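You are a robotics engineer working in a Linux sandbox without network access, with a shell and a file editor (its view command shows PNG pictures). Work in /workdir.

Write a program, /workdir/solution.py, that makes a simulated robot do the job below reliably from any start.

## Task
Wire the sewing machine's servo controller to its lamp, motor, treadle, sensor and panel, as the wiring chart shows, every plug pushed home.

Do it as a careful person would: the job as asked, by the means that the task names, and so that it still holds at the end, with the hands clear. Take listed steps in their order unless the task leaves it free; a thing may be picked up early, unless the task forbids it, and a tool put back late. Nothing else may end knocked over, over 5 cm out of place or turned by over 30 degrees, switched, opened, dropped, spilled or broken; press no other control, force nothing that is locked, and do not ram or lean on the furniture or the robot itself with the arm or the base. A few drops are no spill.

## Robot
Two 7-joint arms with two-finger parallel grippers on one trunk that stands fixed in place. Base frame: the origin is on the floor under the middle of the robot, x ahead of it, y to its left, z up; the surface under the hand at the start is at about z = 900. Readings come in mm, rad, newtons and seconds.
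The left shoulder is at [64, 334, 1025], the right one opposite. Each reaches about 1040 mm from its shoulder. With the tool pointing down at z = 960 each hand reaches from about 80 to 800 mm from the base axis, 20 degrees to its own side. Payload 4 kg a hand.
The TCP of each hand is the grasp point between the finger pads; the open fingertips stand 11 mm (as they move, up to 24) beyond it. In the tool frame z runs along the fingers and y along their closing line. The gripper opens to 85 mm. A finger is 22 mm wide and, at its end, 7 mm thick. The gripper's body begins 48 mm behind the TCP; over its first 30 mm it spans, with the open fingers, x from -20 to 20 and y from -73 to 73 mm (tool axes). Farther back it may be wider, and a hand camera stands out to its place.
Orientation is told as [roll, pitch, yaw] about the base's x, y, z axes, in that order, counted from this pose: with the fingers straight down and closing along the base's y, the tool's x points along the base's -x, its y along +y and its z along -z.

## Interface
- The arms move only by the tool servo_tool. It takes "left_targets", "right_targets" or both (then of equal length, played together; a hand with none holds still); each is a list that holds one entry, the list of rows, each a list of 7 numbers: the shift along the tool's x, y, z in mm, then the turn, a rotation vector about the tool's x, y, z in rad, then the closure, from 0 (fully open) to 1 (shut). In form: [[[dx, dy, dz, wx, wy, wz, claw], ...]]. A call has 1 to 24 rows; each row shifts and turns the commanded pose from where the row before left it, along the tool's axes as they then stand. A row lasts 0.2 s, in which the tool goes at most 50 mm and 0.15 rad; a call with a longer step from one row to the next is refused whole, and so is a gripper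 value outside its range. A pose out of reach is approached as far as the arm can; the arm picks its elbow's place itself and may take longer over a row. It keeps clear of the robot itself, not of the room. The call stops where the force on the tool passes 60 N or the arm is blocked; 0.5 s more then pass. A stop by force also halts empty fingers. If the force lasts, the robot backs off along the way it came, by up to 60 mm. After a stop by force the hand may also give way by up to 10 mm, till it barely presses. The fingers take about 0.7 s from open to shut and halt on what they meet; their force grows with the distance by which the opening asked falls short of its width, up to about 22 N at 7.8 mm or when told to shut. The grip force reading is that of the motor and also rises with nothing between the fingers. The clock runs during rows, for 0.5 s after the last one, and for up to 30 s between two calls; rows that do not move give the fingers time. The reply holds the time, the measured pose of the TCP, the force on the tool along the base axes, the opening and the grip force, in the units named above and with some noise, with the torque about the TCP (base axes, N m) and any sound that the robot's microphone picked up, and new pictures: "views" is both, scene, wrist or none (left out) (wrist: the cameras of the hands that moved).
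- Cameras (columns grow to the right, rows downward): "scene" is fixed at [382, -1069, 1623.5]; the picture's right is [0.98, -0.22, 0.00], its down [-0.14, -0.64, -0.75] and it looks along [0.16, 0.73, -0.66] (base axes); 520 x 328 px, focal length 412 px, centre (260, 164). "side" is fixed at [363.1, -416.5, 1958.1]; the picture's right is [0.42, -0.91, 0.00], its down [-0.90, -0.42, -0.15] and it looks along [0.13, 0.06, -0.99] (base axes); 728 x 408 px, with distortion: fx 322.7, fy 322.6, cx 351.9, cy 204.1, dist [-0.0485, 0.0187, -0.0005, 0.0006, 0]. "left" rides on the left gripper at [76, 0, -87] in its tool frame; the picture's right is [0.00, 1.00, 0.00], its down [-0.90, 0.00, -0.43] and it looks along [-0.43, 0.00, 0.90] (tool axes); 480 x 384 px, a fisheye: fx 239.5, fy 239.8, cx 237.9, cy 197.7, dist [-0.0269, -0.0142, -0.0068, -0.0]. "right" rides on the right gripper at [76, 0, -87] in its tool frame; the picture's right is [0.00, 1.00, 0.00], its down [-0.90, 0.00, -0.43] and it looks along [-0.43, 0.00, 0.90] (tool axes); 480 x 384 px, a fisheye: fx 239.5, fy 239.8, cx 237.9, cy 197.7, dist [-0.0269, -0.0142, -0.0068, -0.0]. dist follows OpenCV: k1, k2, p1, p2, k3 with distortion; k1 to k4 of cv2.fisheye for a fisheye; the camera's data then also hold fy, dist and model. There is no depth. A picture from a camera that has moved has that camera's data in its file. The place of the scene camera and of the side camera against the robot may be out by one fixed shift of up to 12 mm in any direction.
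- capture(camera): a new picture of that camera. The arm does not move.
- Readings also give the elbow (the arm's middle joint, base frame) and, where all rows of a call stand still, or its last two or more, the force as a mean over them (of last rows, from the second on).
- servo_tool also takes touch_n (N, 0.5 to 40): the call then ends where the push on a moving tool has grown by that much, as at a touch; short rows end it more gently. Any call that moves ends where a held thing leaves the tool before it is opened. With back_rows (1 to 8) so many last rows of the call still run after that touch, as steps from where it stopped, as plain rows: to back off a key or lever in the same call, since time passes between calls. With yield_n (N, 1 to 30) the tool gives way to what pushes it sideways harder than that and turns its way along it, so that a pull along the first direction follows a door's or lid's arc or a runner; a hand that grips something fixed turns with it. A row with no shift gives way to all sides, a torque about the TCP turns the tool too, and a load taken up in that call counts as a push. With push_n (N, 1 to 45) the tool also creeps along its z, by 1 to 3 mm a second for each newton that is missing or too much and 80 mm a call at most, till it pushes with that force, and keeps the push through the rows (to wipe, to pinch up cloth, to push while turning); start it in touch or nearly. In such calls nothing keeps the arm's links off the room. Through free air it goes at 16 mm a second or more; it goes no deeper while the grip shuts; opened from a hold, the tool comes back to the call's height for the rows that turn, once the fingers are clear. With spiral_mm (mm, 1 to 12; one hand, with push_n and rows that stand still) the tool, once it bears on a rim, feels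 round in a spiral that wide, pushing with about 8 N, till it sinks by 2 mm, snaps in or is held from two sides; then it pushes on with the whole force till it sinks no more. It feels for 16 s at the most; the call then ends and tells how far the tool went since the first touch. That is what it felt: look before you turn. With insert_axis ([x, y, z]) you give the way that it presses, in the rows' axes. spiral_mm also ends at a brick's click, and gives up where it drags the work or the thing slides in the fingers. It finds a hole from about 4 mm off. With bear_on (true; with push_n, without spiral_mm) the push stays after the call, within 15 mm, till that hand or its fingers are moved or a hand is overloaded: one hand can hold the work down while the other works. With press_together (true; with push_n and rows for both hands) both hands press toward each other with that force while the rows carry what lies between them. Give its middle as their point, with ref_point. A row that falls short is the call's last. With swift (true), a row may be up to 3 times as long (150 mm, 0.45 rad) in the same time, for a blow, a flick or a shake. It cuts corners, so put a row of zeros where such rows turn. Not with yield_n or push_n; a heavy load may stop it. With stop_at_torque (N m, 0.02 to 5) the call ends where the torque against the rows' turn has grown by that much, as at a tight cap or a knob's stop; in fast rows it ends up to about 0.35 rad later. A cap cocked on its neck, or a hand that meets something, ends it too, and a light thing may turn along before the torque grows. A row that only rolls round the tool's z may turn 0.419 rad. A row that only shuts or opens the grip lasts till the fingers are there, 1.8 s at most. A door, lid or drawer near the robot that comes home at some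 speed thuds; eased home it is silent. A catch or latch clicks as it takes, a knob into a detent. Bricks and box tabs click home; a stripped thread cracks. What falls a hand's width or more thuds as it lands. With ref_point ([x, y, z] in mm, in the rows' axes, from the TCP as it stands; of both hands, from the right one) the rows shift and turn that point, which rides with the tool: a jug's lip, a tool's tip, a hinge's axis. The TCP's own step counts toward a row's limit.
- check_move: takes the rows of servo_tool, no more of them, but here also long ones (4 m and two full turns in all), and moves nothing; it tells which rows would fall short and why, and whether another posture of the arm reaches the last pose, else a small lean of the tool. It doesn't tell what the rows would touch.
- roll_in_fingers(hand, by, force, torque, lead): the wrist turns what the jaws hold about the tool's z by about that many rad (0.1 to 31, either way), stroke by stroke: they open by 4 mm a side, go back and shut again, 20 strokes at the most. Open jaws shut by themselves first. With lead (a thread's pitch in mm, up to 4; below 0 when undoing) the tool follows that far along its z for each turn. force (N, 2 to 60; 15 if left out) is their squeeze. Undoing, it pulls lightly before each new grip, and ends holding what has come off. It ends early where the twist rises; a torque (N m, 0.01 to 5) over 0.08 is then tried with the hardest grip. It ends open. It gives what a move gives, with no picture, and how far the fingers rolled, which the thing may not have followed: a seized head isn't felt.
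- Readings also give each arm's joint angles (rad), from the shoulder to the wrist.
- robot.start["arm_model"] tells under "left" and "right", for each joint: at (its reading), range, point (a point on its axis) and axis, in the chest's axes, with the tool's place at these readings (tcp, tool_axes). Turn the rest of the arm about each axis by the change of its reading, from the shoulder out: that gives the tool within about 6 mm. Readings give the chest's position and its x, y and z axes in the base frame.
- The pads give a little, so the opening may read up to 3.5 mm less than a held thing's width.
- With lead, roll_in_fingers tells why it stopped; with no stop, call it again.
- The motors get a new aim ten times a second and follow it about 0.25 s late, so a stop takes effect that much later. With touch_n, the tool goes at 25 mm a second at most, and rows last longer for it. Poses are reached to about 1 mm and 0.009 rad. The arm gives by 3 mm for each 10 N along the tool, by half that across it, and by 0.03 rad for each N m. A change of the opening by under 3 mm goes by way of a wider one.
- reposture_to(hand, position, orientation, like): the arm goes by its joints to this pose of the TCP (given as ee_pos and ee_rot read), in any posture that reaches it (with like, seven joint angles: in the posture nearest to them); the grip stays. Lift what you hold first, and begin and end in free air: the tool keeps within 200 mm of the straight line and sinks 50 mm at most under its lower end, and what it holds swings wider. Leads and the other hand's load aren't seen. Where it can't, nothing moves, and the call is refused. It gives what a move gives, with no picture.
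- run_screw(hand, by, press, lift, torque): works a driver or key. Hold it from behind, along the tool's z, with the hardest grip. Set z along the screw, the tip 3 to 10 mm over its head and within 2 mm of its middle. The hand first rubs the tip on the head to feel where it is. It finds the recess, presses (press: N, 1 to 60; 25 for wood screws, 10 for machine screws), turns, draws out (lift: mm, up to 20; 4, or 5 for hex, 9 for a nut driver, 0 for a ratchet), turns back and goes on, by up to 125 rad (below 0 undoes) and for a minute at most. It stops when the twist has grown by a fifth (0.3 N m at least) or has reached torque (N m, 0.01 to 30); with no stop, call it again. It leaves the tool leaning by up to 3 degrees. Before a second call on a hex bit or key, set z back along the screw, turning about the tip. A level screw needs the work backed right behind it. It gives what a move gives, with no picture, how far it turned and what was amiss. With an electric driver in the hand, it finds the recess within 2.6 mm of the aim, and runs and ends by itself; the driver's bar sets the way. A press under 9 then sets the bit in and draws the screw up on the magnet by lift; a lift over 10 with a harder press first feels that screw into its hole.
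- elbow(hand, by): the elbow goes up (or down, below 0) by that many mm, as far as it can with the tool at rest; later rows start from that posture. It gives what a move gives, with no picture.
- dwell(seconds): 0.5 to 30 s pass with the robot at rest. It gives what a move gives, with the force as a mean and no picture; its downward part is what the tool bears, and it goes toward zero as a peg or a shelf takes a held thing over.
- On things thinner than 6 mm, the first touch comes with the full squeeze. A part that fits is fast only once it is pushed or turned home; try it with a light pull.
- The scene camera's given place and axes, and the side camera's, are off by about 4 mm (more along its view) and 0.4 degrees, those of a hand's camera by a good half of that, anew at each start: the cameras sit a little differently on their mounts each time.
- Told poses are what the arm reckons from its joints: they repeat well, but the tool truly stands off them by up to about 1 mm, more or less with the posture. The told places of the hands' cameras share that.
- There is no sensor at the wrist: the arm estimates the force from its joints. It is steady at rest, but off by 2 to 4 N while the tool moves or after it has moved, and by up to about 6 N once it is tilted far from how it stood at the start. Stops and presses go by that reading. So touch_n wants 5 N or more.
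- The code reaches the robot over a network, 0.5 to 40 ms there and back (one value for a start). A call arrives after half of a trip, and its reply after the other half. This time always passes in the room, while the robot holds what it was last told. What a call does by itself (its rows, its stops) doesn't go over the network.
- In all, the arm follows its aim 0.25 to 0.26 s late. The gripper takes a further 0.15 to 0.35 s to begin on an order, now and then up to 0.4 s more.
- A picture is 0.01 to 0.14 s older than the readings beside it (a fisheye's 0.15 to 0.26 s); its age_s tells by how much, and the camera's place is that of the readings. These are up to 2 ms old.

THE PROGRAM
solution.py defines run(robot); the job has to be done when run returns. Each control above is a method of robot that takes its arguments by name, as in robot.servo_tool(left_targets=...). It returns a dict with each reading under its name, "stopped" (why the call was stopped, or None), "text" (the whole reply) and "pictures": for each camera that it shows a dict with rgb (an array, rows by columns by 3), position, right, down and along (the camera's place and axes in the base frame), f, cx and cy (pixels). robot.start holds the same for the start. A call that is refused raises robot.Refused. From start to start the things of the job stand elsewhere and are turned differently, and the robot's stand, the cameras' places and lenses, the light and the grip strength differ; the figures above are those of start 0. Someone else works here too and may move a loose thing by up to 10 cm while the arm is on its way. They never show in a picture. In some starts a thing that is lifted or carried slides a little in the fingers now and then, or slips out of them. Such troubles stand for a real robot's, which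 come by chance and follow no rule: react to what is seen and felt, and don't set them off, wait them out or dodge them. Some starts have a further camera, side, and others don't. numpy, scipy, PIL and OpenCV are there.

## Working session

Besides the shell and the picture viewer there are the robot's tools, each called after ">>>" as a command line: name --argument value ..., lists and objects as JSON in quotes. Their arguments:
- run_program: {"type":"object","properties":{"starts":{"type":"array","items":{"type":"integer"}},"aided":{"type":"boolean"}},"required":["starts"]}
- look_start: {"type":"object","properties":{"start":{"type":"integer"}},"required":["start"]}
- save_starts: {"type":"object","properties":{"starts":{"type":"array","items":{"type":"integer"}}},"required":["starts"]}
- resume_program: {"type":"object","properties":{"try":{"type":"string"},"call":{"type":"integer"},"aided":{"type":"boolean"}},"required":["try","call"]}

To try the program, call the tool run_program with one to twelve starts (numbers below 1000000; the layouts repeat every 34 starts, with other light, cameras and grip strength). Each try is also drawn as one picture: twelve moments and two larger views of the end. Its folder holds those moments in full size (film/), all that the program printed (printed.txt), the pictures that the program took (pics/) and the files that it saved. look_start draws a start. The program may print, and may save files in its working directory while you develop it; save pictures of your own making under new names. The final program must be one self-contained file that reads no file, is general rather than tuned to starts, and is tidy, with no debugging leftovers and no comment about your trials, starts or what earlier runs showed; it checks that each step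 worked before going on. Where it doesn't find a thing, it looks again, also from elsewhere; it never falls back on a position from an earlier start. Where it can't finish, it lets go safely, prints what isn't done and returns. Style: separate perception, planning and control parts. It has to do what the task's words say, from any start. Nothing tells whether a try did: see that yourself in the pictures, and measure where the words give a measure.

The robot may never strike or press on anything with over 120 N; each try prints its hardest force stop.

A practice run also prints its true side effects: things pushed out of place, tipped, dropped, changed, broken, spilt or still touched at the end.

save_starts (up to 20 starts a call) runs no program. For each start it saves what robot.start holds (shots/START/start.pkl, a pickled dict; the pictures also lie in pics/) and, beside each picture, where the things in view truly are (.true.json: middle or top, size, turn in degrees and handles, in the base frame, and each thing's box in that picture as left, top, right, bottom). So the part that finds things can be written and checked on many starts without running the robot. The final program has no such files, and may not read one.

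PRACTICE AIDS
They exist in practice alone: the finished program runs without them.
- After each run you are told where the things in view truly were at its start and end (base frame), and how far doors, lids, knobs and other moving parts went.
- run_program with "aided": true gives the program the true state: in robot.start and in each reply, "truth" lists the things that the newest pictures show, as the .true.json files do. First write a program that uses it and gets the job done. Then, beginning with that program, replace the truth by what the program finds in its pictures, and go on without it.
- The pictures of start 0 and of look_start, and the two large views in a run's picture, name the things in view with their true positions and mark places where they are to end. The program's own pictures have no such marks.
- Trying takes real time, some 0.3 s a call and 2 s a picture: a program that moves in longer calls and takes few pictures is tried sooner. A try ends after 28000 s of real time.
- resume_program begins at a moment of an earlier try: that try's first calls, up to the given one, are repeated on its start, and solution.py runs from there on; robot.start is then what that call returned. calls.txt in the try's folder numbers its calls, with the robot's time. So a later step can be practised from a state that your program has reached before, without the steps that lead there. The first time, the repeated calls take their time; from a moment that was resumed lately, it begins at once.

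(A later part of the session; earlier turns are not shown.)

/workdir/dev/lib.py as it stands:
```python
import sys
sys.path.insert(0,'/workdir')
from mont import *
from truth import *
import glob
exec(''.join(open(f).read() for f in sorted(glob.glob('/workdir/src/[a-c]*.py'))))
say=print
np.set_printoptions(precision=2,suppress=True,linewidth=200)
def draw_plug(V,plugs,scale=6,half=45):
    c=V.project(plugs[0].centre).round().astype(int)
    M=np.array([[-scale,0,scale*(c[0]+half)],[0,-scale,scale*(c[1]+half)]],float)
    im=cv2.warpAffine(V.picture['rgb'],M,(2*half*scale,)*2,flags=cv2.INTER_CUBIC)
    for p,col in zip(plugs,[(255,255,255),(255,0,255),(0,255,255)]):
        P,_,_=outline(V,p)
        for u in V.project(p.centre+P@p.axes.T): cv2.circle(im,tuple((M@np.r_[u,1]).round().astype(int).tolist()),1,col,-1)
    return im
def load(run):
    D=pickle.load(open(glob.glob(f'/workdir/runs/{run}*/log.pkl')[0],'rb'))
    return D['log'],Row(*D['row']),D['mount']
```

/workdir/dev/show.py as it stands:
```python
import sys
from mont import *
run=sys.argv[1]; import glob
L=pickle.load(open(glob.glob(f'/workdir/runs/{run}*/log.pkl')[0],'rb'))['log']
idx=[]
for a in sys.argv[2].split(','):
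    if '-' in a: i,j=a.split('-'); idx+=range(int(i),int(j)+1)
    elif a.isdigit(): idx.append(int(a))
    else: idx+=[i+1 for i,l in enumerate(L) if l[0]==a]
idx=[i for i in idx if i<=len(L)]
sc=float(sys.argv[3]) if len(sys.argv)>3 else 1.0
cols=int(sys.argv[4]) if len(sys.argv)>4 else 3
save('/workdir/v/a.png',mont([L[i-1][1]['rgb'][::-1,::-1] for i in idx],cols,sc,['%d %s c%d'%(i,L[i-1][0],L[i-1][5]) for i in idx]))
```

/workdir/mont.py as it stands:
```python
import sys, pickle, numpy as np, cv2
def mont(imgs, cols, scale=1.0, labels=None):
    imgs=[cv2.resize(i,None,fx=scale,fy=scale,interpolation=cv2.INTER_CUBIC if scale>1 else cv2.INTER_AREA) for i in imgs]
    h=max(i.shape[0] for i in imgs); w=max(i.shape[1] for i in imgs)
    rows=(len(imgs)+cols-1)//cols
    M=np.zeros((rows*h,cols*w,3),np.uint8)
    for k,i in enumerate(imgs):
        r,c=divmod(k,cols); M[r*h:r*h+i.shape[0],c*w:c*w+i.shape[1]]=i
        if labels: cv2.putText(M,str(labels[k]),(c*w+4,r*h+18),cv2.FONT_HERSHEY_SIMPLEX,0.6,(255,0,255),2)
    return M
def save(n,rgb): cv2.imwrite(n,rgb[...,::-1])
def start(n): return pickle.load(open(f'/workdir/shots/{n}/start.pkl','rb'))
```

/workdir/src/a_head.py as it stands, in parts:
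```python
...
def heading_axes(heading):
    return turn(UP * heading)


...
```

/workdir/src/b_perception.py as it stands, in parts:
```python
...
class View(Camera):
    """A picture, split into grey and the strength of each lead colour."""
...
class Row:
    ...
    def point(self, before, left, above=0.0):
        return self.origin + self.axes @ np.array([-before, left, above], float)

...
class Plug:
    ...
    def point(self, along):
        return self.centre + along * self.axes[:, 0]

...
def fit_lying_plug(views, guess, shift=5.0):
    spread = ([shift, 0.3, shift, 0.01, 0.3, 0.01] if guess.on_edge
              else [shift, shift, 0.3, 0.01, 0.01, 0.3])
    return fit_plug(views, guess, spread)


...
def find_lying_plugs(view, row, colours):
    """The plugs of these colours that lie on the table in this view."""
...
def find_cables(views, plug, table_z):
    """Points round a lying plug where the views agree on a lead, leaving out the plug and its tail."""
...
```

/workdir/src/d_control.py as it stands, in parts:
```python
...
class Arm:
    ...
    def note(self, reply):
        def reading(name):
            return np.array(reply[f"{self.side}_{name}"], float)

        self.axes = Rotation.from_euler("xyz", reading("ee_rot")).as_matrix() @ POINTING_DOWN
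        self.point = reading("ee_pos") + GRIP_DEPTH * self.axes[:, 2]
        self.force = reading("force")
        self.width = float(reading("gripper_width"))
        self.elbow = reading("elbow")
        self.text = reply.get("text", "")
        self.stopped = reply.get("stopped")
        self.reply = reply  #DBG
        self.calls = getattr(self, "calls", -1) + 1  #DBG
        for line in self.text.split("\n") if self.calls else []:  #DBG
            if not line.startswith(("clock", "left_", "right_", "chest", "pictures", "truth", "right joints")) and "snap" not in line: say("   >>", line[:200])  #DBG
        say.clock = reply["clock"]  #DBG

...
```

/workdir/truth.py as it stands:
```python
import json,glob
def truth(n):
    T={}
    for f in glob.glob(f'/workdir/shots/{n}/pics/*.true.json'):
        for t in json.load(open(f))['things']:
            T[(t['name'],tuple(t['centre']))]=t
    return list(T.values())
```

>>> run_program --starts '[0,13,20,33]'

```text
start 0: the program ran to its end; ended at 455 s after 349 calls; force stops 0; side effects: none; picture: runs/011_start0/film.png
truly, at the start (base frame, mm): yellow lead middle [444.0, -254.0, 903.0]; yellow plug middle [555.0, -199.0, 908.0], turned -78.0 degrees; yellow plug middle [568.0, -257.0, 908.0], turned -78.0 degrees; red lead middle [357.0, -71.0, 903.0]; red plug middle [479.0, -98.0, 908.0], turned -116.0 degrees; red plug middle [452.0, -151.0, 908.0], turned -116.0 degrees; green lead middle [387.0, -442.0, 904.0]; green plug middle [520.0, -447.0, 908.0], turned -107.0 degrees; green plug middle [489.0, -504.0, 908.0], turned -99.0 degrees; orange lead middle [366.0, -624.0, 903.0]; orange plug middle [476.0, -560.0, 908.0], turned -73.0 degrees; orange plug middle [493.0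, -617.0, 908.0], turned -73.0 degrees; blue lead middle [389.0, -401.0, 904.0]; blue plug middle [491.0, -337.0, 908.0], turned -72.0 degrees; blue plug middle [516.0, -388.0, 908.0], turned -74.0 degrees; cone of thread middle [100.0, -720.0, 908.0], turned -90.0 degrees
truly, at the end (base frame, mm): yellow lead middle [520.0, -175.0, 926.0]; yellow plug middle [628.0, -68.0, 948.0], turned -89.0 degrees; yellow plug middle [627.0, -278.0, 948.0], turned -90.0 degrees; red lead middle [513.0, -250.0, 924.0]; red plug middle [627.0, -177.0, 948.0], turned -90.0 degrees; red plug middle [627.0, -323.0, 948.0], turned -90.0 degrees; green lead middle [531.0, -487.0, 934.0]; green plug middle [629.0, -368.0, 948.0], turned -90.0 degrees; green plug middle [629.0, -543.0, 948.0], turned -90.0 degrees; orange lead middle [542.0, -556.0, 927.0]; orange plug middle [630.0, -413.0, 948.0], turned -89.0 degrees; orange plug middle [630.0, -623.0, 948.0], turned -90.0 degrees; blue lead middle [553.0, -580.0, 936.0]; blue plug middle [627.0, -458.0, 948.0], turned -89.0 degrees; blue plug middle [627.0, -707.0, 948.0], turned -92.0 degrees
open: [] troubles 1
[    0 #0]    >> left joints allow a turn about the tool's z of: [0.349, -5.585]
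[  160 #29] TROUBLE there is no room for the hand over the yellow plug

start 13: the program ran to its end; ended at 518 s after 403 calls; force stops 0; side effects: none; picture: runs/011_start13/film.png
truly, at the start (base frame, mm): yellow lead middle [432.0, -241.0, 903.0]; yellow plug middle [513.0, -146.0, 908.0], turned -54.0 degrees; yellow plug middle [548.0, -195.0, 908.0], turned -54.0 degrees; red lead middle [432.0, 21.0, 903.0]; red plug middle [557.0, 15.0, 908.0], turned -107.0 degrees; red plug middle [539.0, -43.0, 908.0], turned -107.0 degrees; green lead middle [437.0, -481.0, 909.0]; green plug middle [557.0, -451.0, 908.0], turned -89.0 degrees; green plug middle [559.0, -511.0, 908.0], turned -89.0 degrees; orange lead middle [322.0, -468.0, 903.0]; orange plug middle [446.0, -444.0, 908.0], turned -93.0 degrees; orange plug middle [443.0, -504.0, 908.0], turned -93.0 degrees; blue lead middle [438.0, -437.0, 903.0]; blue plug middle [530.0, -352.0, 908.0], turned -61.0 degrees; blue plug middle [559.0, -404.0, 908.0], turned -61.0 degrees; cone of thread middle [100.0, -670.0, 908.0], turned -90.0 degrees
truly, at the end (base frame, mm): yellow lead middle [520.0, -122.0, 925.0]; yellow plug middle [628.0, -18.0, 948.0], turned -90.0 degrees; yellow plug middle [628.0, -228.0, 948.0], turned -90.0 degrees; red lead middle [534.0, -205.0, 927.0]; red plug middle [627.0, -128.0, 948.0], turned -89.0 degrees; red plug middle [626.0, -271.0, 947.0], turned -96.0 degrees; green lead middle [541.0, -455.0, 933.0]; green plug middle [629.0, -319.0, 948.0], turned -87.0 degrees; green plug middle [629.0, -493.0, 948.0], turned -89.0 degrees; orange lead middle [489.0, -594.0, 913.0]; orange plug middle [503.0, -461.0, 908.0], turned -28.0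 degrees; orange plug middle [630.0, -573.0, 948.0], turned -90.0 degrees; blue lead middle [532.0, -519.0, 929.0]; blue plug middle [627.0, -408.0, 948.0], turned -90.0 degrees; blue plug middle [627.0, -657.0, 948.0], turned -92.0 degrees
open: ['orange'] troubles 4
[    0 #0]    >> left joints allow a turn about the tool's z of: [0.349, -5.585]
[  147 #27] TROUBLE another cable lies on the yellow plug
[  293 #50] TROUBLE another cable lies on the yellow plug
[  364 #62]    >> stopped in row 3 (right hand): the force on the tool changed by as much as was asked; the commanded pose now lies on the row's line, as far along as the tool got
[  366 #62] TROUBLE the right arm was stopped: stopped in row 3 (right hand): the force on the tool changed by as much as was asked; the commanded pose now lies on the row's line, as far along as the tool got
[  504 #85] TROUBLE the orange plug is not where it was

start 20: the program ran to its end; ended at 492 s after 392 calls; force stops 0; side effects: none; picture: runs/011_start20/film.png
truly, at the start (base frame, mm): yellow lead middle [358.0, -114.0, 903.0]; yellow plug middle [480.0, -89.0, 908.0], turned -93.0 degrees; yellow plug middle [477.0, -149.0, 908.0], turned -93.0 degrees; red lead middle [344.0, -18.0, 903.0]; red plug middle [433.0, 68.0, 908.0], turned -60.0 degrees; red plug middle [463.0, 16.0, 908.0], turned -60.0 degrees; green lead middle [274.0, -348.0, 903.0]; green plug middle [403.0, -338.0, 908.0], turned -94.0 degrees; green plug middle [388.0, -395.0, 908.0], turned -99.0 degrees; orange lead middle [270.0, -454.0, 903.0]; orange plug middle [394.0, -461.0, 908.0], turned -108.0 degrees; orange plug middle [382.0, -517.0, 908.0], turned -113.0 degrees; blue lead middle [350.0, -295.0, 903.0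]; blue plug middle [459.0, -254.0, 908.0], turned -72.0 degrees; blue plug middle [478.0, -311.0, 908.0], turned -72.0 degrees
truly, at the end (base frame, mm): yellow lead middle [420.0, -74.0, 926.0]; yellow plug middle [528.0, 33.0, 948.0], turned -90.0 degrees; yellow plug middle [528.0, -178.0, 948.0], turned -90.0 degrees; red lead middle [414.0, -143.0, 923.0]; red plug middle [527.0, -76.0, 948.0], turned -94.0 degrees; red plug middle [527.0, -223.0, 948.0], turned -90.0 degrees; green lead middle [416.0, -358.0, 925.0]; green plug middle [529.0, -268.0, 948.0], turned -89.0 degrees; green plug middle [529.0, -443.0, 948.0], turned -90.0 degrees; orange lead middle [420.0, -418.0, 926.0]; orange plug middle [530.0, -313.0, 948.0], turned -90.0 degrees; orange plug middle [530.0, -523.0, 948.0], turned -90.0 degrees; blue lead middle [403.0, -330.0, 917.0]; blue plug middle [527.0, -358.0, 948.0], turned -90.0 degrees; blue plug middle [488.0, -317.0, 908.0], turned -44.0 degrees
open: ['blue'] troubles 4
[    0 #0]    >> left joints allow a turn about the tool's z of: [0.349, -5.585]
[  397 #65] TROUBLE the blue plug is covered
[  423 #71] TROUBLE the blue plug is covered
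[  448 #77] TROUBLE the blue plug is covered
[  476 #83] TROUBLE the blue plug is covered

start 33: the program crashed; ended at 27 s after 14 calls; force stops 0; side effects: none; picture: runs/011_start33/film.png
truly, at the start (base frame, mm): yellow lead middle [395.0, -196.0, 903.0]; yellow plug middle [500.0, -129.0, 908.0], turned -72.0 degrees; yellow plug middle [519.0, -186.0, 908.0], turned -72.0 degrees; red lead middle [470.0, 41.0, 903.0]; red plug middle [595.0, 46.0, 908.0], turned -102.0 degrees; red plug middle [582.0, -13.0, 908.0], turned -102.0 degrees; green lead middle [440.0, -406.0, 905.0]; green plug middle [565.0, -392.0, 908.0], turned -94.0 degrees; green plug middle [558.0, -450.0, 908.0], turned -96.0 degrees; orange lead middle [346.0, -438.0, 903.0]; orange plug middle [468.0, -400.0, 908.0], turned -87.0 degrees; orange plug middle [470.0, -459.0, 908.0], turned -86.0 degrees; blue lead middle [418.0, -325.0, 905.0]; blue plug middle [525.0, -251.0, 908.0], turned -69.0 degrees; blue plug middle [534.0, -307.0, 908.0], turned -67.0 degrees; cone of thread middle [100.0, -620.0, 908.0], turned -90.0 degrees
truly, at the end (base frame, mm): yellow lead middle [395.0, -196.0, 903.0]; yellow plug middle [500.0, -129.0, 908.0], turned -72.0 degrees; yellow plug middle [519.0, -186.0, 908.0], turned -72.0 degrees; red lead middle [470.0, 41.0, 903.0]; red plug middle [595.0, 46.0, 908.0], turned -102.0 degrees; red plug middle [582.0, -13.0, 908.0], turned -102.0 degrees; green lead middle [440.0, -406.0, 905.0]; green plug middle [565.0, -392.0, 908.0], turned -94.0 degrees; green plug middle [558.0, -450.0, 908.0], turned -96.0 degrees; orange lead middle [346.0, -438.0, 903.0]; orange plug middle [468.0, -400.0, 908.0], turned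 -87.0 degrees; orange plug middle [470.0, -459.0, 908.0], turned -86.0 degrees; blue lead middle [418.0, -325.0, 905.0]; blue plug middle [525.0, -251.0, 908.0], turned -69.0 degrees; blue plug middle [534.0, -307.0, 908.0], turned -67.0 degrees
[    0 #0]    >> left joints allow a turn about the tool's z of: [0.349, -5.585]
Traceback (most recent call last):
  File "solution.py", line 1156, in run
    wirer.work()
    ~~~~~~~~~~^^
  File "solution.py", line 1125, in work
    self.read_wiring()
    ~~~~~~~~~~~~~~~~^^
  File "solution.py", line 901, in read_wiring
    raise Trouble("the chart could not be read")
<run_path>.Trouble: the chart could not be read
```

```bash
ls /workdir/runs
```

```text
003_start0
004_start0
005_start0
006_start0
007_start0
007_start20
007_start21
007_start4
008_start0
008_start20
008_start21
008_start4
009_start0
009_start20
010_start0
011_start0
011_start13
011_start20
011_start33
```

```bash
cd /workdir; sed -i 's/"truth", "right joints"))/"truth", "right joints", "left joints", "stopped"))/' src/d_control.py; ls -l --time-style=full-iso solution.py runs/011_*/say.txt | cut -c25-; grep -v "ready\|socket\|seat " runs/011_start13/say.txt | cut -c1-170
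```

```text
  6497 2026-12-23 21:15:47.748983819 +0000 runs/011_start0/say.txt
  6978 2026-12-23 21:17:36.861784008 +0000 runs/011_start13/say.txt
  6275 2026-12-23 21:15:50.368087213 +0000 runs/011_start20/say.txt
    81 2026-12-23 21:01:29.754221366 +0000 runs/011_start33/say.txt
 53965 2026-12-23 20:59:06.461427389 +0000 solution.py
[    0 #0]    >> left joints allow a turn about the tool's z of: [0.349, -5.585]
[   25 #3] SWING 0.13436306908239973
[   44 #12] calib [-0.4  0.3 -3.9] [-0. -0.  0.] Row(origin=array([ 643.8, -316.3,  947.2]), yaw=np.float64(0.0005781279872965055)) rms 0.32391233987992085 [4, 4, 5, 6, 6
[   44 #12] seen 10
[   44 #12] JOB red motor [ 87.7 332.4] -16
[   59 #15] hover [ 85.7 332.1 -39.7] [  1.5  -0.6 -17.3] 1.0 1.0 [ 0.1 -0.2  0. ]
[   59 #15] grasp 1864 41 entry [-1.5  0.   1.1] h 8.7  retreat 0 merit 7.0
[   65 #15] shut 19.2 [-0.6 -0.9  1.2] [0.5 0.3 0.3]
[   68 #16] grip 19.2 [-0.3  1.6 -0.3] [-0.5 -0.1 -0.8] 0.97 other 0.0
[   77 #17] grip 19.2 [ 0.  -0.1  0.5] [-0.4 -0.9 -0. ] 1.0 other 0.0
[   83 #17] push 6.4/4 3.8/11 -0.0/9* -0.1/15 -0.2/19 [-18.6  -2.7   3.4] [ 0.2  0.2 -0.1]
[   88 #17] JOB red port 2 [103.8 275.2] -17
[   95 #20] hover [ 78.7 264.5 -38.8] [-1.8  0.9 55.2] 0.93 0.99 [-0.8 -1.2 -0. ]
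[   95 #20] grasp 2380 36 entry [-1.5 -0.   0.7] h 9.2  retreat 0 merit 7.0
[  100 #20] shut 19.2 [ 0.7 -1.6  1.9] [ 0.4  0.1 -0.1]
[  103 #21] grip 19.2 [-0.3  2.  -0.8] [-0.  -1.5 -0.7] 0.97 other 0.0
[  115 #22] grip 18.9 [ 0.1 -0.2 -0.2] [ 0.1 -0.7  0.7] 0.94 other 0.0
[  121 #22] push 6.2/5 1.8/8 0.0/10* -0.1/14 -0.6/20 [-19.5  -0.9   2.8] [ 0.6  0.3 -0.1]
[  125 #22] JOB yellow port 1 [ 95.7 123.6] 35
[  131 #25] hover [ 94.  123.4 -38.2] [ 0.9  1.8 44.8] 0.81 0.58 [-0.3 -0.4 -0. ]
[  131 #25] grasp 4055 11 entry [ -2.  -27.7  16.4] h 12.6 sweeps retreat 36 merit 3.4
[  142 #26] shut 19.2 [ 0.3 -1.   2.5] [0.1 0.1 0.1]
[  147 #27] grip 18.9 [-1.   1.8 -0.3] [-0.3 -1.3 -0.4] 0.76 other 0.23
[  147 #27] TROUBLE another cable lies on the yellow plug
[  168 #30] JOB yellow lamp [131.8 171.3] 34
[  178 #33] hover [131.1 172.8 -39.2] [-0.3  0.3 33.6] 0.99 1.0 [-0.2 -0.1  0. ]
[  178 #33] grasp 3587 36 entry [-1.5 -0.   0.7] h 8.8  retreat 0 merit 7.0
[  183 #33] shut 19.2 [-0.8 -1.   1.3] [ 0.8  0.3 -0.2]
[  186 #34] grip 19.2 [-0.1  1.8 -0.1] [ 0.  -0.9 -0.9] 0.93 other 0.0
[  195 #35] grip 19.2 [ 0.2 -0.2  0.1] [0.  0.1 0.7] 1.0 other 0.0
[  201 #35] push 7.1/4 3.2/9 0.1/9* 0.1/12 0.1/18 [-17.6  -4.7   3.2] [-0.1  0.   0.2]
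[  205 #35] JOB green port 3 [  87.8 -131.9] 1
[  213 #38] hover [  88.3 -132.5  -38.5] [-0.9 -0.3  1.3] 0.95 1.0 [ 0.1  0.  -0. ]
[  213 #38] grasp 7101 30 entry [-1.5 -0.   0.7] h 9.5  retreat 0 merit 7.0
[  220 #38] shut 18.9 [-0.6  0.2  1. ] [-0.2  0.3 -0.6]
[  223 #39] grip 18.9 [ 1.9  1.8 -1.4] [-0.4 -0.7  0.1] 1.0 other 0.0
[  231 #40] grip 18.9 [ 0.1 -0.2 -0.1] [ 0.1 -0.7 -0.3] 0.95 other 0.0
[  237 #40] push 9.4/4 3.7/13 0.3/11* -0.3/16 [-16.1  -0.5   1.7] [0.3 0.2 0.6]
[  242 #40] JOB green treadle [  86.1 -192. ] 1
[  247 #43] hover [  88.7 -194.1  -39.1] [-0.7 -1.2  3.8] 0.68 0.99 [0.5 1.3 0. ]
[  247 #43] grasp 1705 41 entry [-1.5 -0.   0.7] h 8.9  retreat 0 merit 7.0
[  253 #43] shut 18.9 [0.4 0.1 0.3] [-0.1  0.   0.6]
[  256 #44] grip 18.9 [ 1.1  1.4 -0.3] [-0.2  1.  -0. ] 0.97 other 0.0
[  260 #45] grip 18.9 [ 0.4  0.3 -0.2] [-0. -1.  0.] 1.0 other 0.0
[  265 #45] push 8.8/4 3.4/12 0.3/9* -0.2/15 [-15.3   0.1   2.8] [ 0.2 -0.2  0.3]
[  270 #45] JOB yellow port 1 [93.6 66. ] -56
[  277 #48] hover [ 94.   66.4 -39.8] [ -4.6   0.4 -56.4] 0.67 0.58 [ 0.1  0.  -0. ]
[  277 #48] grasp 2304 15 entry [ -1.6 -21.3  14.8] h 11.5 sweeps retreat 36 merit 3.7
[  288 #49] shut 19.2 [0.3 0.1 2.5] [0.1 0.1 0.2]
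[  293 #50] grip 19.2 [ 2.6  1.4 -0. ] [-0.4 -0.1 -0.4] 0.7 other 0.17
[  293 #50] TROUBLE another cable lies on the yellow plug
[  312 #53] JOB orange sensor [ 202.  -170.7] 7
[  318 #56] hover [ 202.3 -170.4  -39.1] [-0.1 -0.1  6.8] 1.0 1.0 [-0.3 -0.   0. ]
[  318 #56] grasp 5281 21 entry [-1.5 -0.  16. ] h 11.7 sweeps retreat 0 merit 4.5
[  326 #57] shut 19.2 [ 1.  -0.5  0.7] [-0.4  0.6 -0.2]
[  329 #58] grip 19.2 [0.1 1.5 0.1] [-0.2 -0.3 -0.3] 0.97 other 0.0
[  338 #59] grip 19.2 [0.1 0.4 0.2] [-0.1 -0.8 -0.1] 0.99 other 0.0
[  345 #59] push 10.3/4 1.6/9* 0.6/12 0.6/15 0.1/20 [-20.5   2.    3.4] [-0.1  0.1  0.6]
[  349 #59] JOB orange port 4 [ 197.9 -124.8] -3
[  356 #62] hover [ 198. -124.  -39.] [ 2.  -0.5 -2.3] 0.89 0.93 [ 0.  -0.2  0. ]
[  356 #62] grasp 2892 6 entry [ -1.3 -31.4  17.1] h 11.8 sweeps retreat 36 merit 3.2
[  364 #62]    >> stopped in row 3 (right hand): the force on the tool changed by as much as was asked; the commanded pose now lies on the row's line, as far along as the
[  366 #62] TROUBLE the right arm was stopped: stopped in row 3 (right hand): the force on the tool changed by as much as was asked; the commanded pose now lies on the ro
[  379 #65] JOB blue panel [ 84.2 -84. ] 29
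[  387 #68] hover [ 84.1 -84.8 -39.5] [ 1.3 -0.3 30.4] 0.91 0.99 [-0.9 -0.7 -0.1]
[  387 #68] grasp 3576 40 entry [-1.5  0.   0.9] h 8.7  retreat 0 merit 7.0
[  394 #68] shut 19.2 [-0.2 -0.2  1.8] [-0.5 -0.  -0.4]
[  397 #69] grip 19.2 [ 0.8  1.8 -0.7] [ 0.4 -1.1 -0.8] 0.92 other 0.0
[  412 #70] grip 19.2 [-0.5 -0.1 -0.1] [ 0.1 -0.1  0.7] 0.89 other 0.0
[  420 #70] push 5.9/6 3.3/13 -0.5/9* -0.7/14 -0.7/18 [-18.4   4.1   3.5] [ 0.7 -0.3  0.2]
[  424 #70] JOB blue port 5 [113.2 -31.6] 29
[  432 #73] hover [103.8 -12.8 -39.7] [-3.3  2.2 58. ] 0.96 0.99 [-0.6 -0.7 -0. ]
[  432 #73] grasp 549 36 entry [-7.6 -0.2  3.6] h 8.7  retreat 0 merit 5.8
[  440 #74] shut 18.9 [ 0.4 -0.1  1. ] [ 0.4 -1.  -0.9]
[  443 #75] grip 18.9 [-0.7  1.8 -0.1] [-0.4 -4.1 -0.1] 0.91 other 0.0
[  449 #76] grip 19.2 [-0.3 -0.3 -0.4] [-0.1 -0.1 -0.5] 0.88 other 0.0
[  455 #76] push 5.9/5 1.5/9 -0.3/9* -0.5/15 -0.9/18 [-18.5   0.8   3.1] [ 0.9 -0.1 -0.4]
[  459 #76] JOB yellow port 1 [135.   88.9] -45
[  468 #79] hover [134.8  89.3 -40.6] [  3.1  -1.  -45.3] 0.87 0.7 [ 0.1 -0.3  0. ]
[  468 #79] grasp 1896 24 entry [4.6 0.3 4.7] h 8.7  retreat 0 merit 4.9
[  474 #80] shut 18.9 [-0.7 -0.8  1. ] [-0.2  0.2  0.7]
[  477 #81] grip 18.9 [2.6 1.2 1. ] [-0.   0.3 -0.3] 1.0 other 0.0
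[  483 #82] grip 19.2 [ 0.   0.6 -0.4] [ 0.1 -0.3  0.1] 1.0 other 0.0
[  490 #82] push 6.5/3 3.4/12 -0.2/9* -0.4/15 -0.6/19 [-18.8  -1.2   2.9] [ 0.6  0.4 -0.5]
[  494 #82] JOB orange port 4 [ 141.7 -141.7] 63
[  504 #85] hover [ 141.9 -144.4  -39.8] [-4.8  3.7 59.8] 0.5 0.27 [-0.3 -0.3  0. ]
[  504 #85] TROUBLE the orange plug is not where it was
```

```bash
cd /workdir; python dev/show.py 011_start13 24-27,47-50,59-62,83-85 0.7 4
```

```text
(no output)
```

View /workdir/v/a.png

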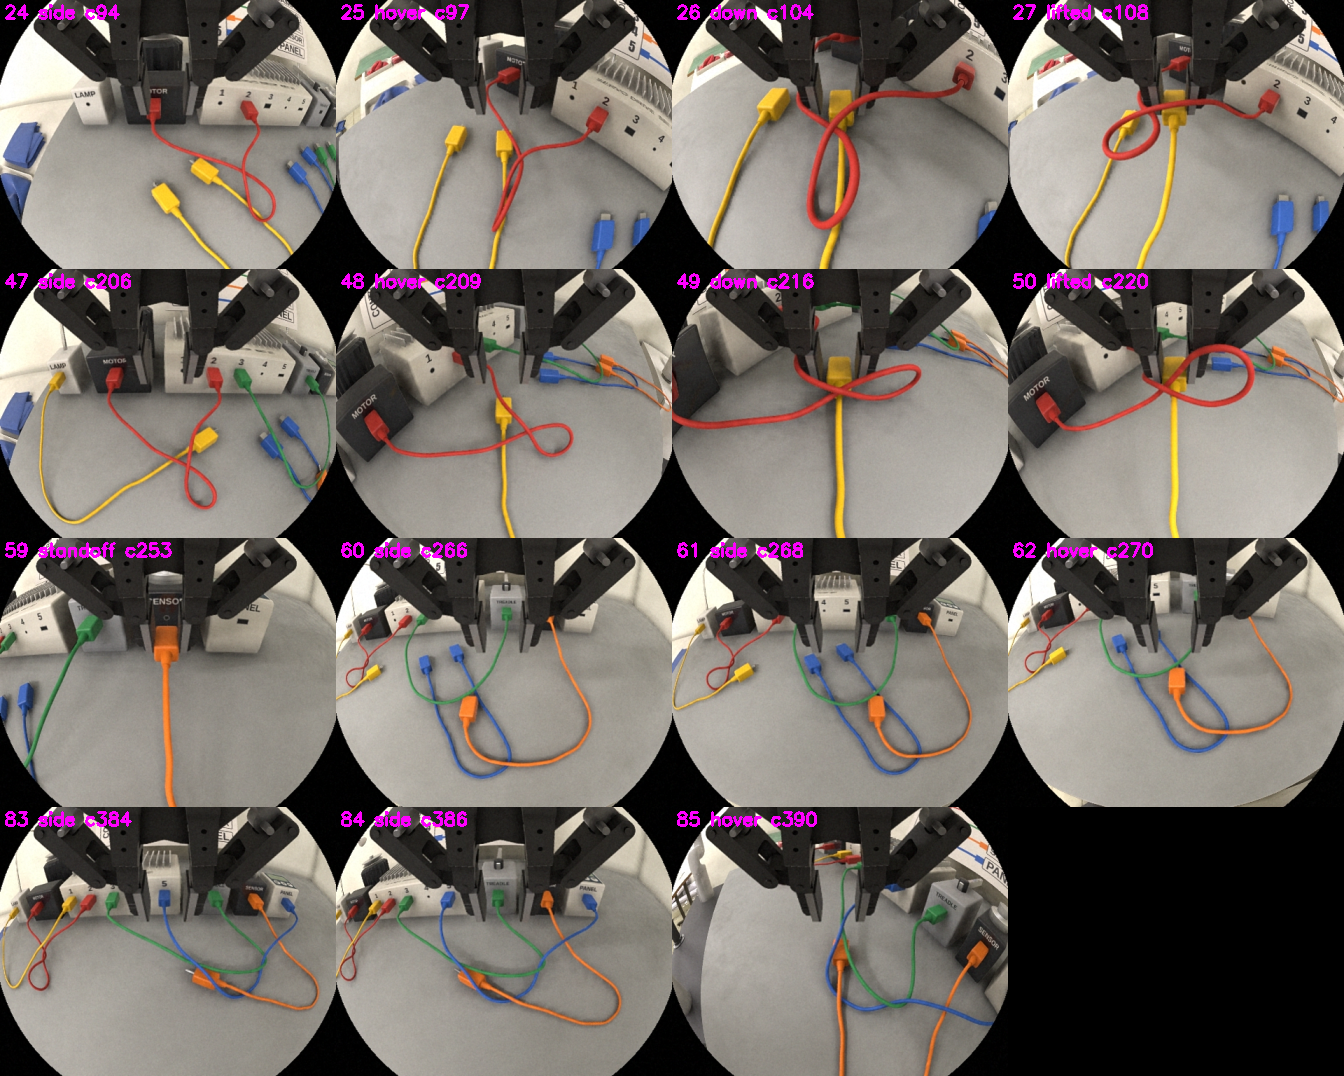

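```bash
cd /workdir; grep "JOB\|hover\|grasp\|TROU\|>>\|SWING" runs/011_start0/say.txt | cut -c1-130 | sed -n 1,22p;  grep "JOB\|hover\|grasp\|TROU\|>>\|SWING" runs/011_start20/say.txt | cut -c1-130 | tail -16; cat runs/011_start33/say.txt; python dev/show.py 011_start0 28-29 0.9; cp v/a.png v/b.png;  python dev/show.py 011_start20 63-65 0.9; cp v/a.png v/c.png; python dev/show.py 011_start33 2-4 0.9; python - <<'EOF'
from mont import *
save('v/a.png',mont([cv2.imread(f'v/{n}.png')[...,::-1] for n in 'bca'],1))
EOF
```

```text
[    0 #0]    >> left joints allow a turn about the tool's z of: [0.349, -5.585]
[   46 #12] JOB red port 2 [192.3 215.7] -26
[   62 #15] hover [191.5 216.1 -39.7] [ -0.7  -2.3 -26.8] 0.74 0.97 [-0.3 -1.   0. ]
[   62 #15] grasp 2897 38 entry [-1.5 -0.   1.1] h 8.7  retreat 0 merit 7.0
[   93 #17] JOB red motor [164.9 270.1] -26
[  101 #20] hover [148.6 268.5 -38.9] [-3.5  3.1 58.9] 0.96 1.0 [-0.6 -0.8 -0. ]
[  101 #20] grasp 133 41 entry [-1.5 -0.   0.6] h 9.1  retreat 0 merit 7.0
[  129 #22] JOB yellow port 1 [ 75.1 111.8] 12
[  135 #25] hover [ 76.5 111.1 -39.3] [-3.2  0.9 11.7] 0.77 1.0 [-0.1  0.1 -0. ]
[  135 #25] grasp 4570 40 entry [-1.5 -0.   0.7] h 8.7  retreat 0 merit 7.0
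[  157 #27] JOB yellow lamp [ 88.  168.4] 12
[  160 #29] TROUBLE there is no room for the hand over the yellow plug
[  171 #32] JOB green port 3 [125.5 -79. ] -19
[  179 #35] hover [124.9 -78.7 -39. ] [  0.1   1.2 -17.4] 1.0 1.0 [-0.  -0.1 -0. ]
[  179 #35] grasp 3650 38 entry [-1.5  0.   0.7] h 9.0  retreat 0 merit 7.0
[  208 #37] JOB green treadle [ 155.7 -135.3] -9
[  214 #40] hover [ 116.7 -168.7  -39.9] [  2.9   0.8 -39.5] 1.0 1.0 [ 0.2 -0.2 -0. ]
[  214 #40] grasp 1751 41 entry [-1.5  0.1  1.3] h 8.7  retreat 0 merit 7.0
[  241 #42] JOB yellow lamp [ 88.3 169.9] 11
[  249 #45] hover [ 89.3 171.  -38. ] [-0.3  1.1 10.8] 0.67 0.69 [-0.3 -1.3 -0. ]
[  249 #45] grasp 2196 16 entry [-1.8 -8.1 15.9] h 12.8 sweeps retreat 36 merit 4.2
[  283 #48] JOB orange sensor [ 152.1 -250. ] 16
[  392 #62] JOB blue panel [ 65.7 -40.5] 12
[  397 #65] hover [ 56.1 -48.2 -39.1] [-2.6  3.2 45.4] 0.77 0.86 [-0.4 -0.2 -0. ]
[  397 #65] TROUBLE the blue plug is covered
[  412 #67] SWING 0.14173763481689947
[  414 #68] JOB blue panel [ 56.3 -47.9] 44
[  423 #71] hover [ 55.6 -48.1 -39.3] [-3.8  2.7 45.6] 0.72 0.83 [-0.4 -0.3 -0. ]
[  423 #71] TROUBLE the blue plug is covered
[  438 #73] SWING 0.138799525841808
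[  439 #74] JOB blue panel [ 56.7 -46.2] 46
[  448 #77] hover [ 55.9 -48.2 -39. ] [-3.4  5.  45.2] 0.7 0.84 [-0.4 -0.  -0. ]
[  448 #77] TROUBLE the blue plug is covered
[  465 #79] SWING 0.013339025894130704
[  466 #80] JOB blue panel [ 56.7 -46.1] 47
[  476 #83] hover [ 55.8 -47.9 -38.4] [-2.7  2.8 45.3] 0.67 0.68 [-0.7 -0.4 -0. ]
[  476 #83] TROUBLE the blue plug is covered
[  491 #85] SWING 0.13903078919349046
[    0 #0]    >> left joints allow a turn about the tool's z of: [0.349, -5.585]
```

View /workdir/v/a.png

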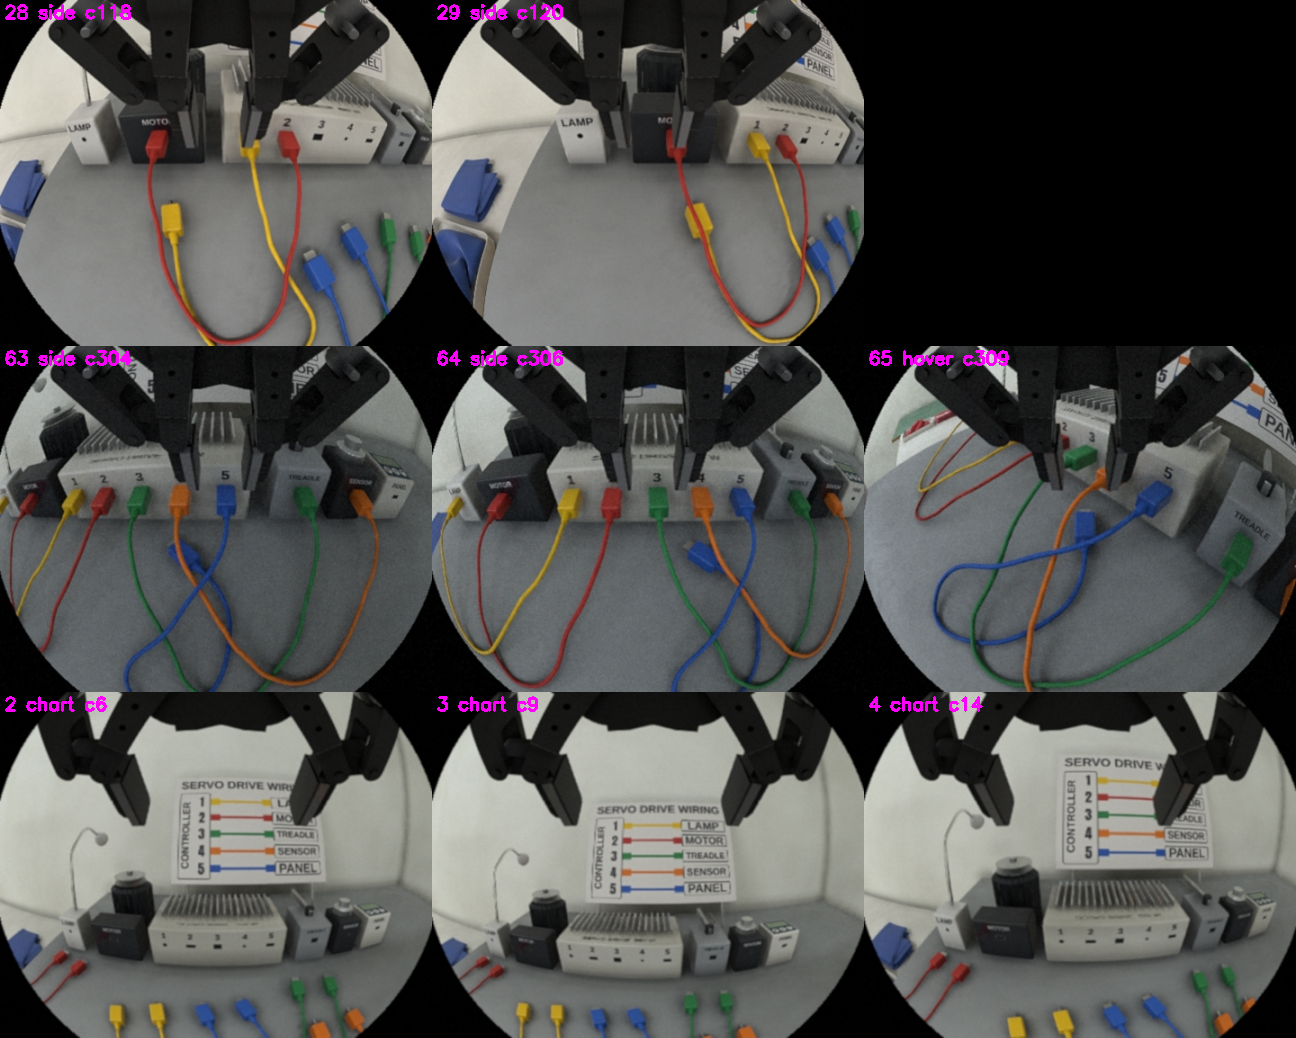

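```bash
cd /workdir; sed -n 268,280p runs/011_start13/calls.txt; cat >> dev/lib.py <<'EOF'
def draw_cloud(plug,cables,table_z,extra=(),scale=3):
    im=np.full((200*scale,140*scale,3),40,np.uint8)
    A=heading_axes(plug.heading)
    def px(p):
        l=(p-plug.centre)@A; return (int((70-l[1])*scale),int((75-l[0])*scale))
    for p in cables[np.argsort(cables[:,2])]:
        h=p[2]-table_z; c=(110,110,110) if h<=11 else tuple(int(v) for v in cv2.applyColorMap(np.uint8([[min(255,(h-11)*5.5)]]),cv2.COLORMAP_JET)[0,0,::-1])
        cv2.circle(im,px(p),2,c,-1)
    cv2.rectangle(im,px(plug.centre+A@[15,9.5,0]),px(plug.centre+A@[-15,-9.5,0]),(255,255,255),1); cv2.line(im,px(plug.point(-15)),px(plug.point(-29)),(255,255,255),3)
    for p in extra: cv2.circle(im,px(p),3,(255,0,255),-1)
    return im
EOF
cat > dev/t1.py <<'EOF'
from lib import *
ims=[]
for run,k,c in (('011_start13',60,'orange'),('011_start13',83,'orange'),('011_start20',63,'blue'),('011_start13',71,'blue')):
    L,row,mount=load(run)
    Vs=[View(L[i][1],mount) for i in (k-1,k,k+1)]
    P=find_lying_plugs(Vs[1],row,[c]); p=max(P,key=lambda p:p.support)
    p=fit_lying_plug(Vs,p)
    ims.append(draw_cloud(p,find_cables(Vs,p,row.table_z),row.table_z))
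save('v/a.png',mont(ims,4,0.8))
EOF
export PYTHONPATH=/workdir/dev:$PYTHONPATH; python dev/t1.py
```

```text
268 354.6 s capture
269 356.4 s servo_tool
270 356.4 s capture
271 358.0 s servo_tool
272 359.1 s servo_tool
273 360.4 s servo_tool
274 362.4 s servo_tool
275 364.3 s servo_tool
276 365.5 s servo_tool
277 367.2 s servo_tool
278 369.6 s servo_tool
279 370.5 s servo_tool
280 371.6 s servo_toolTraceback (most recent call last):
  File "/workdir/dev/t1.py", line 6, in <module>
    P=find_lying_plugs(Vs[1],row,[c]); p=max(P,key=lambda p:p.support)
                                         ~~~^^^^^^^^^^^^^^^^^^^^^^^^^^
ValueError: max() iterable argument is empty
```

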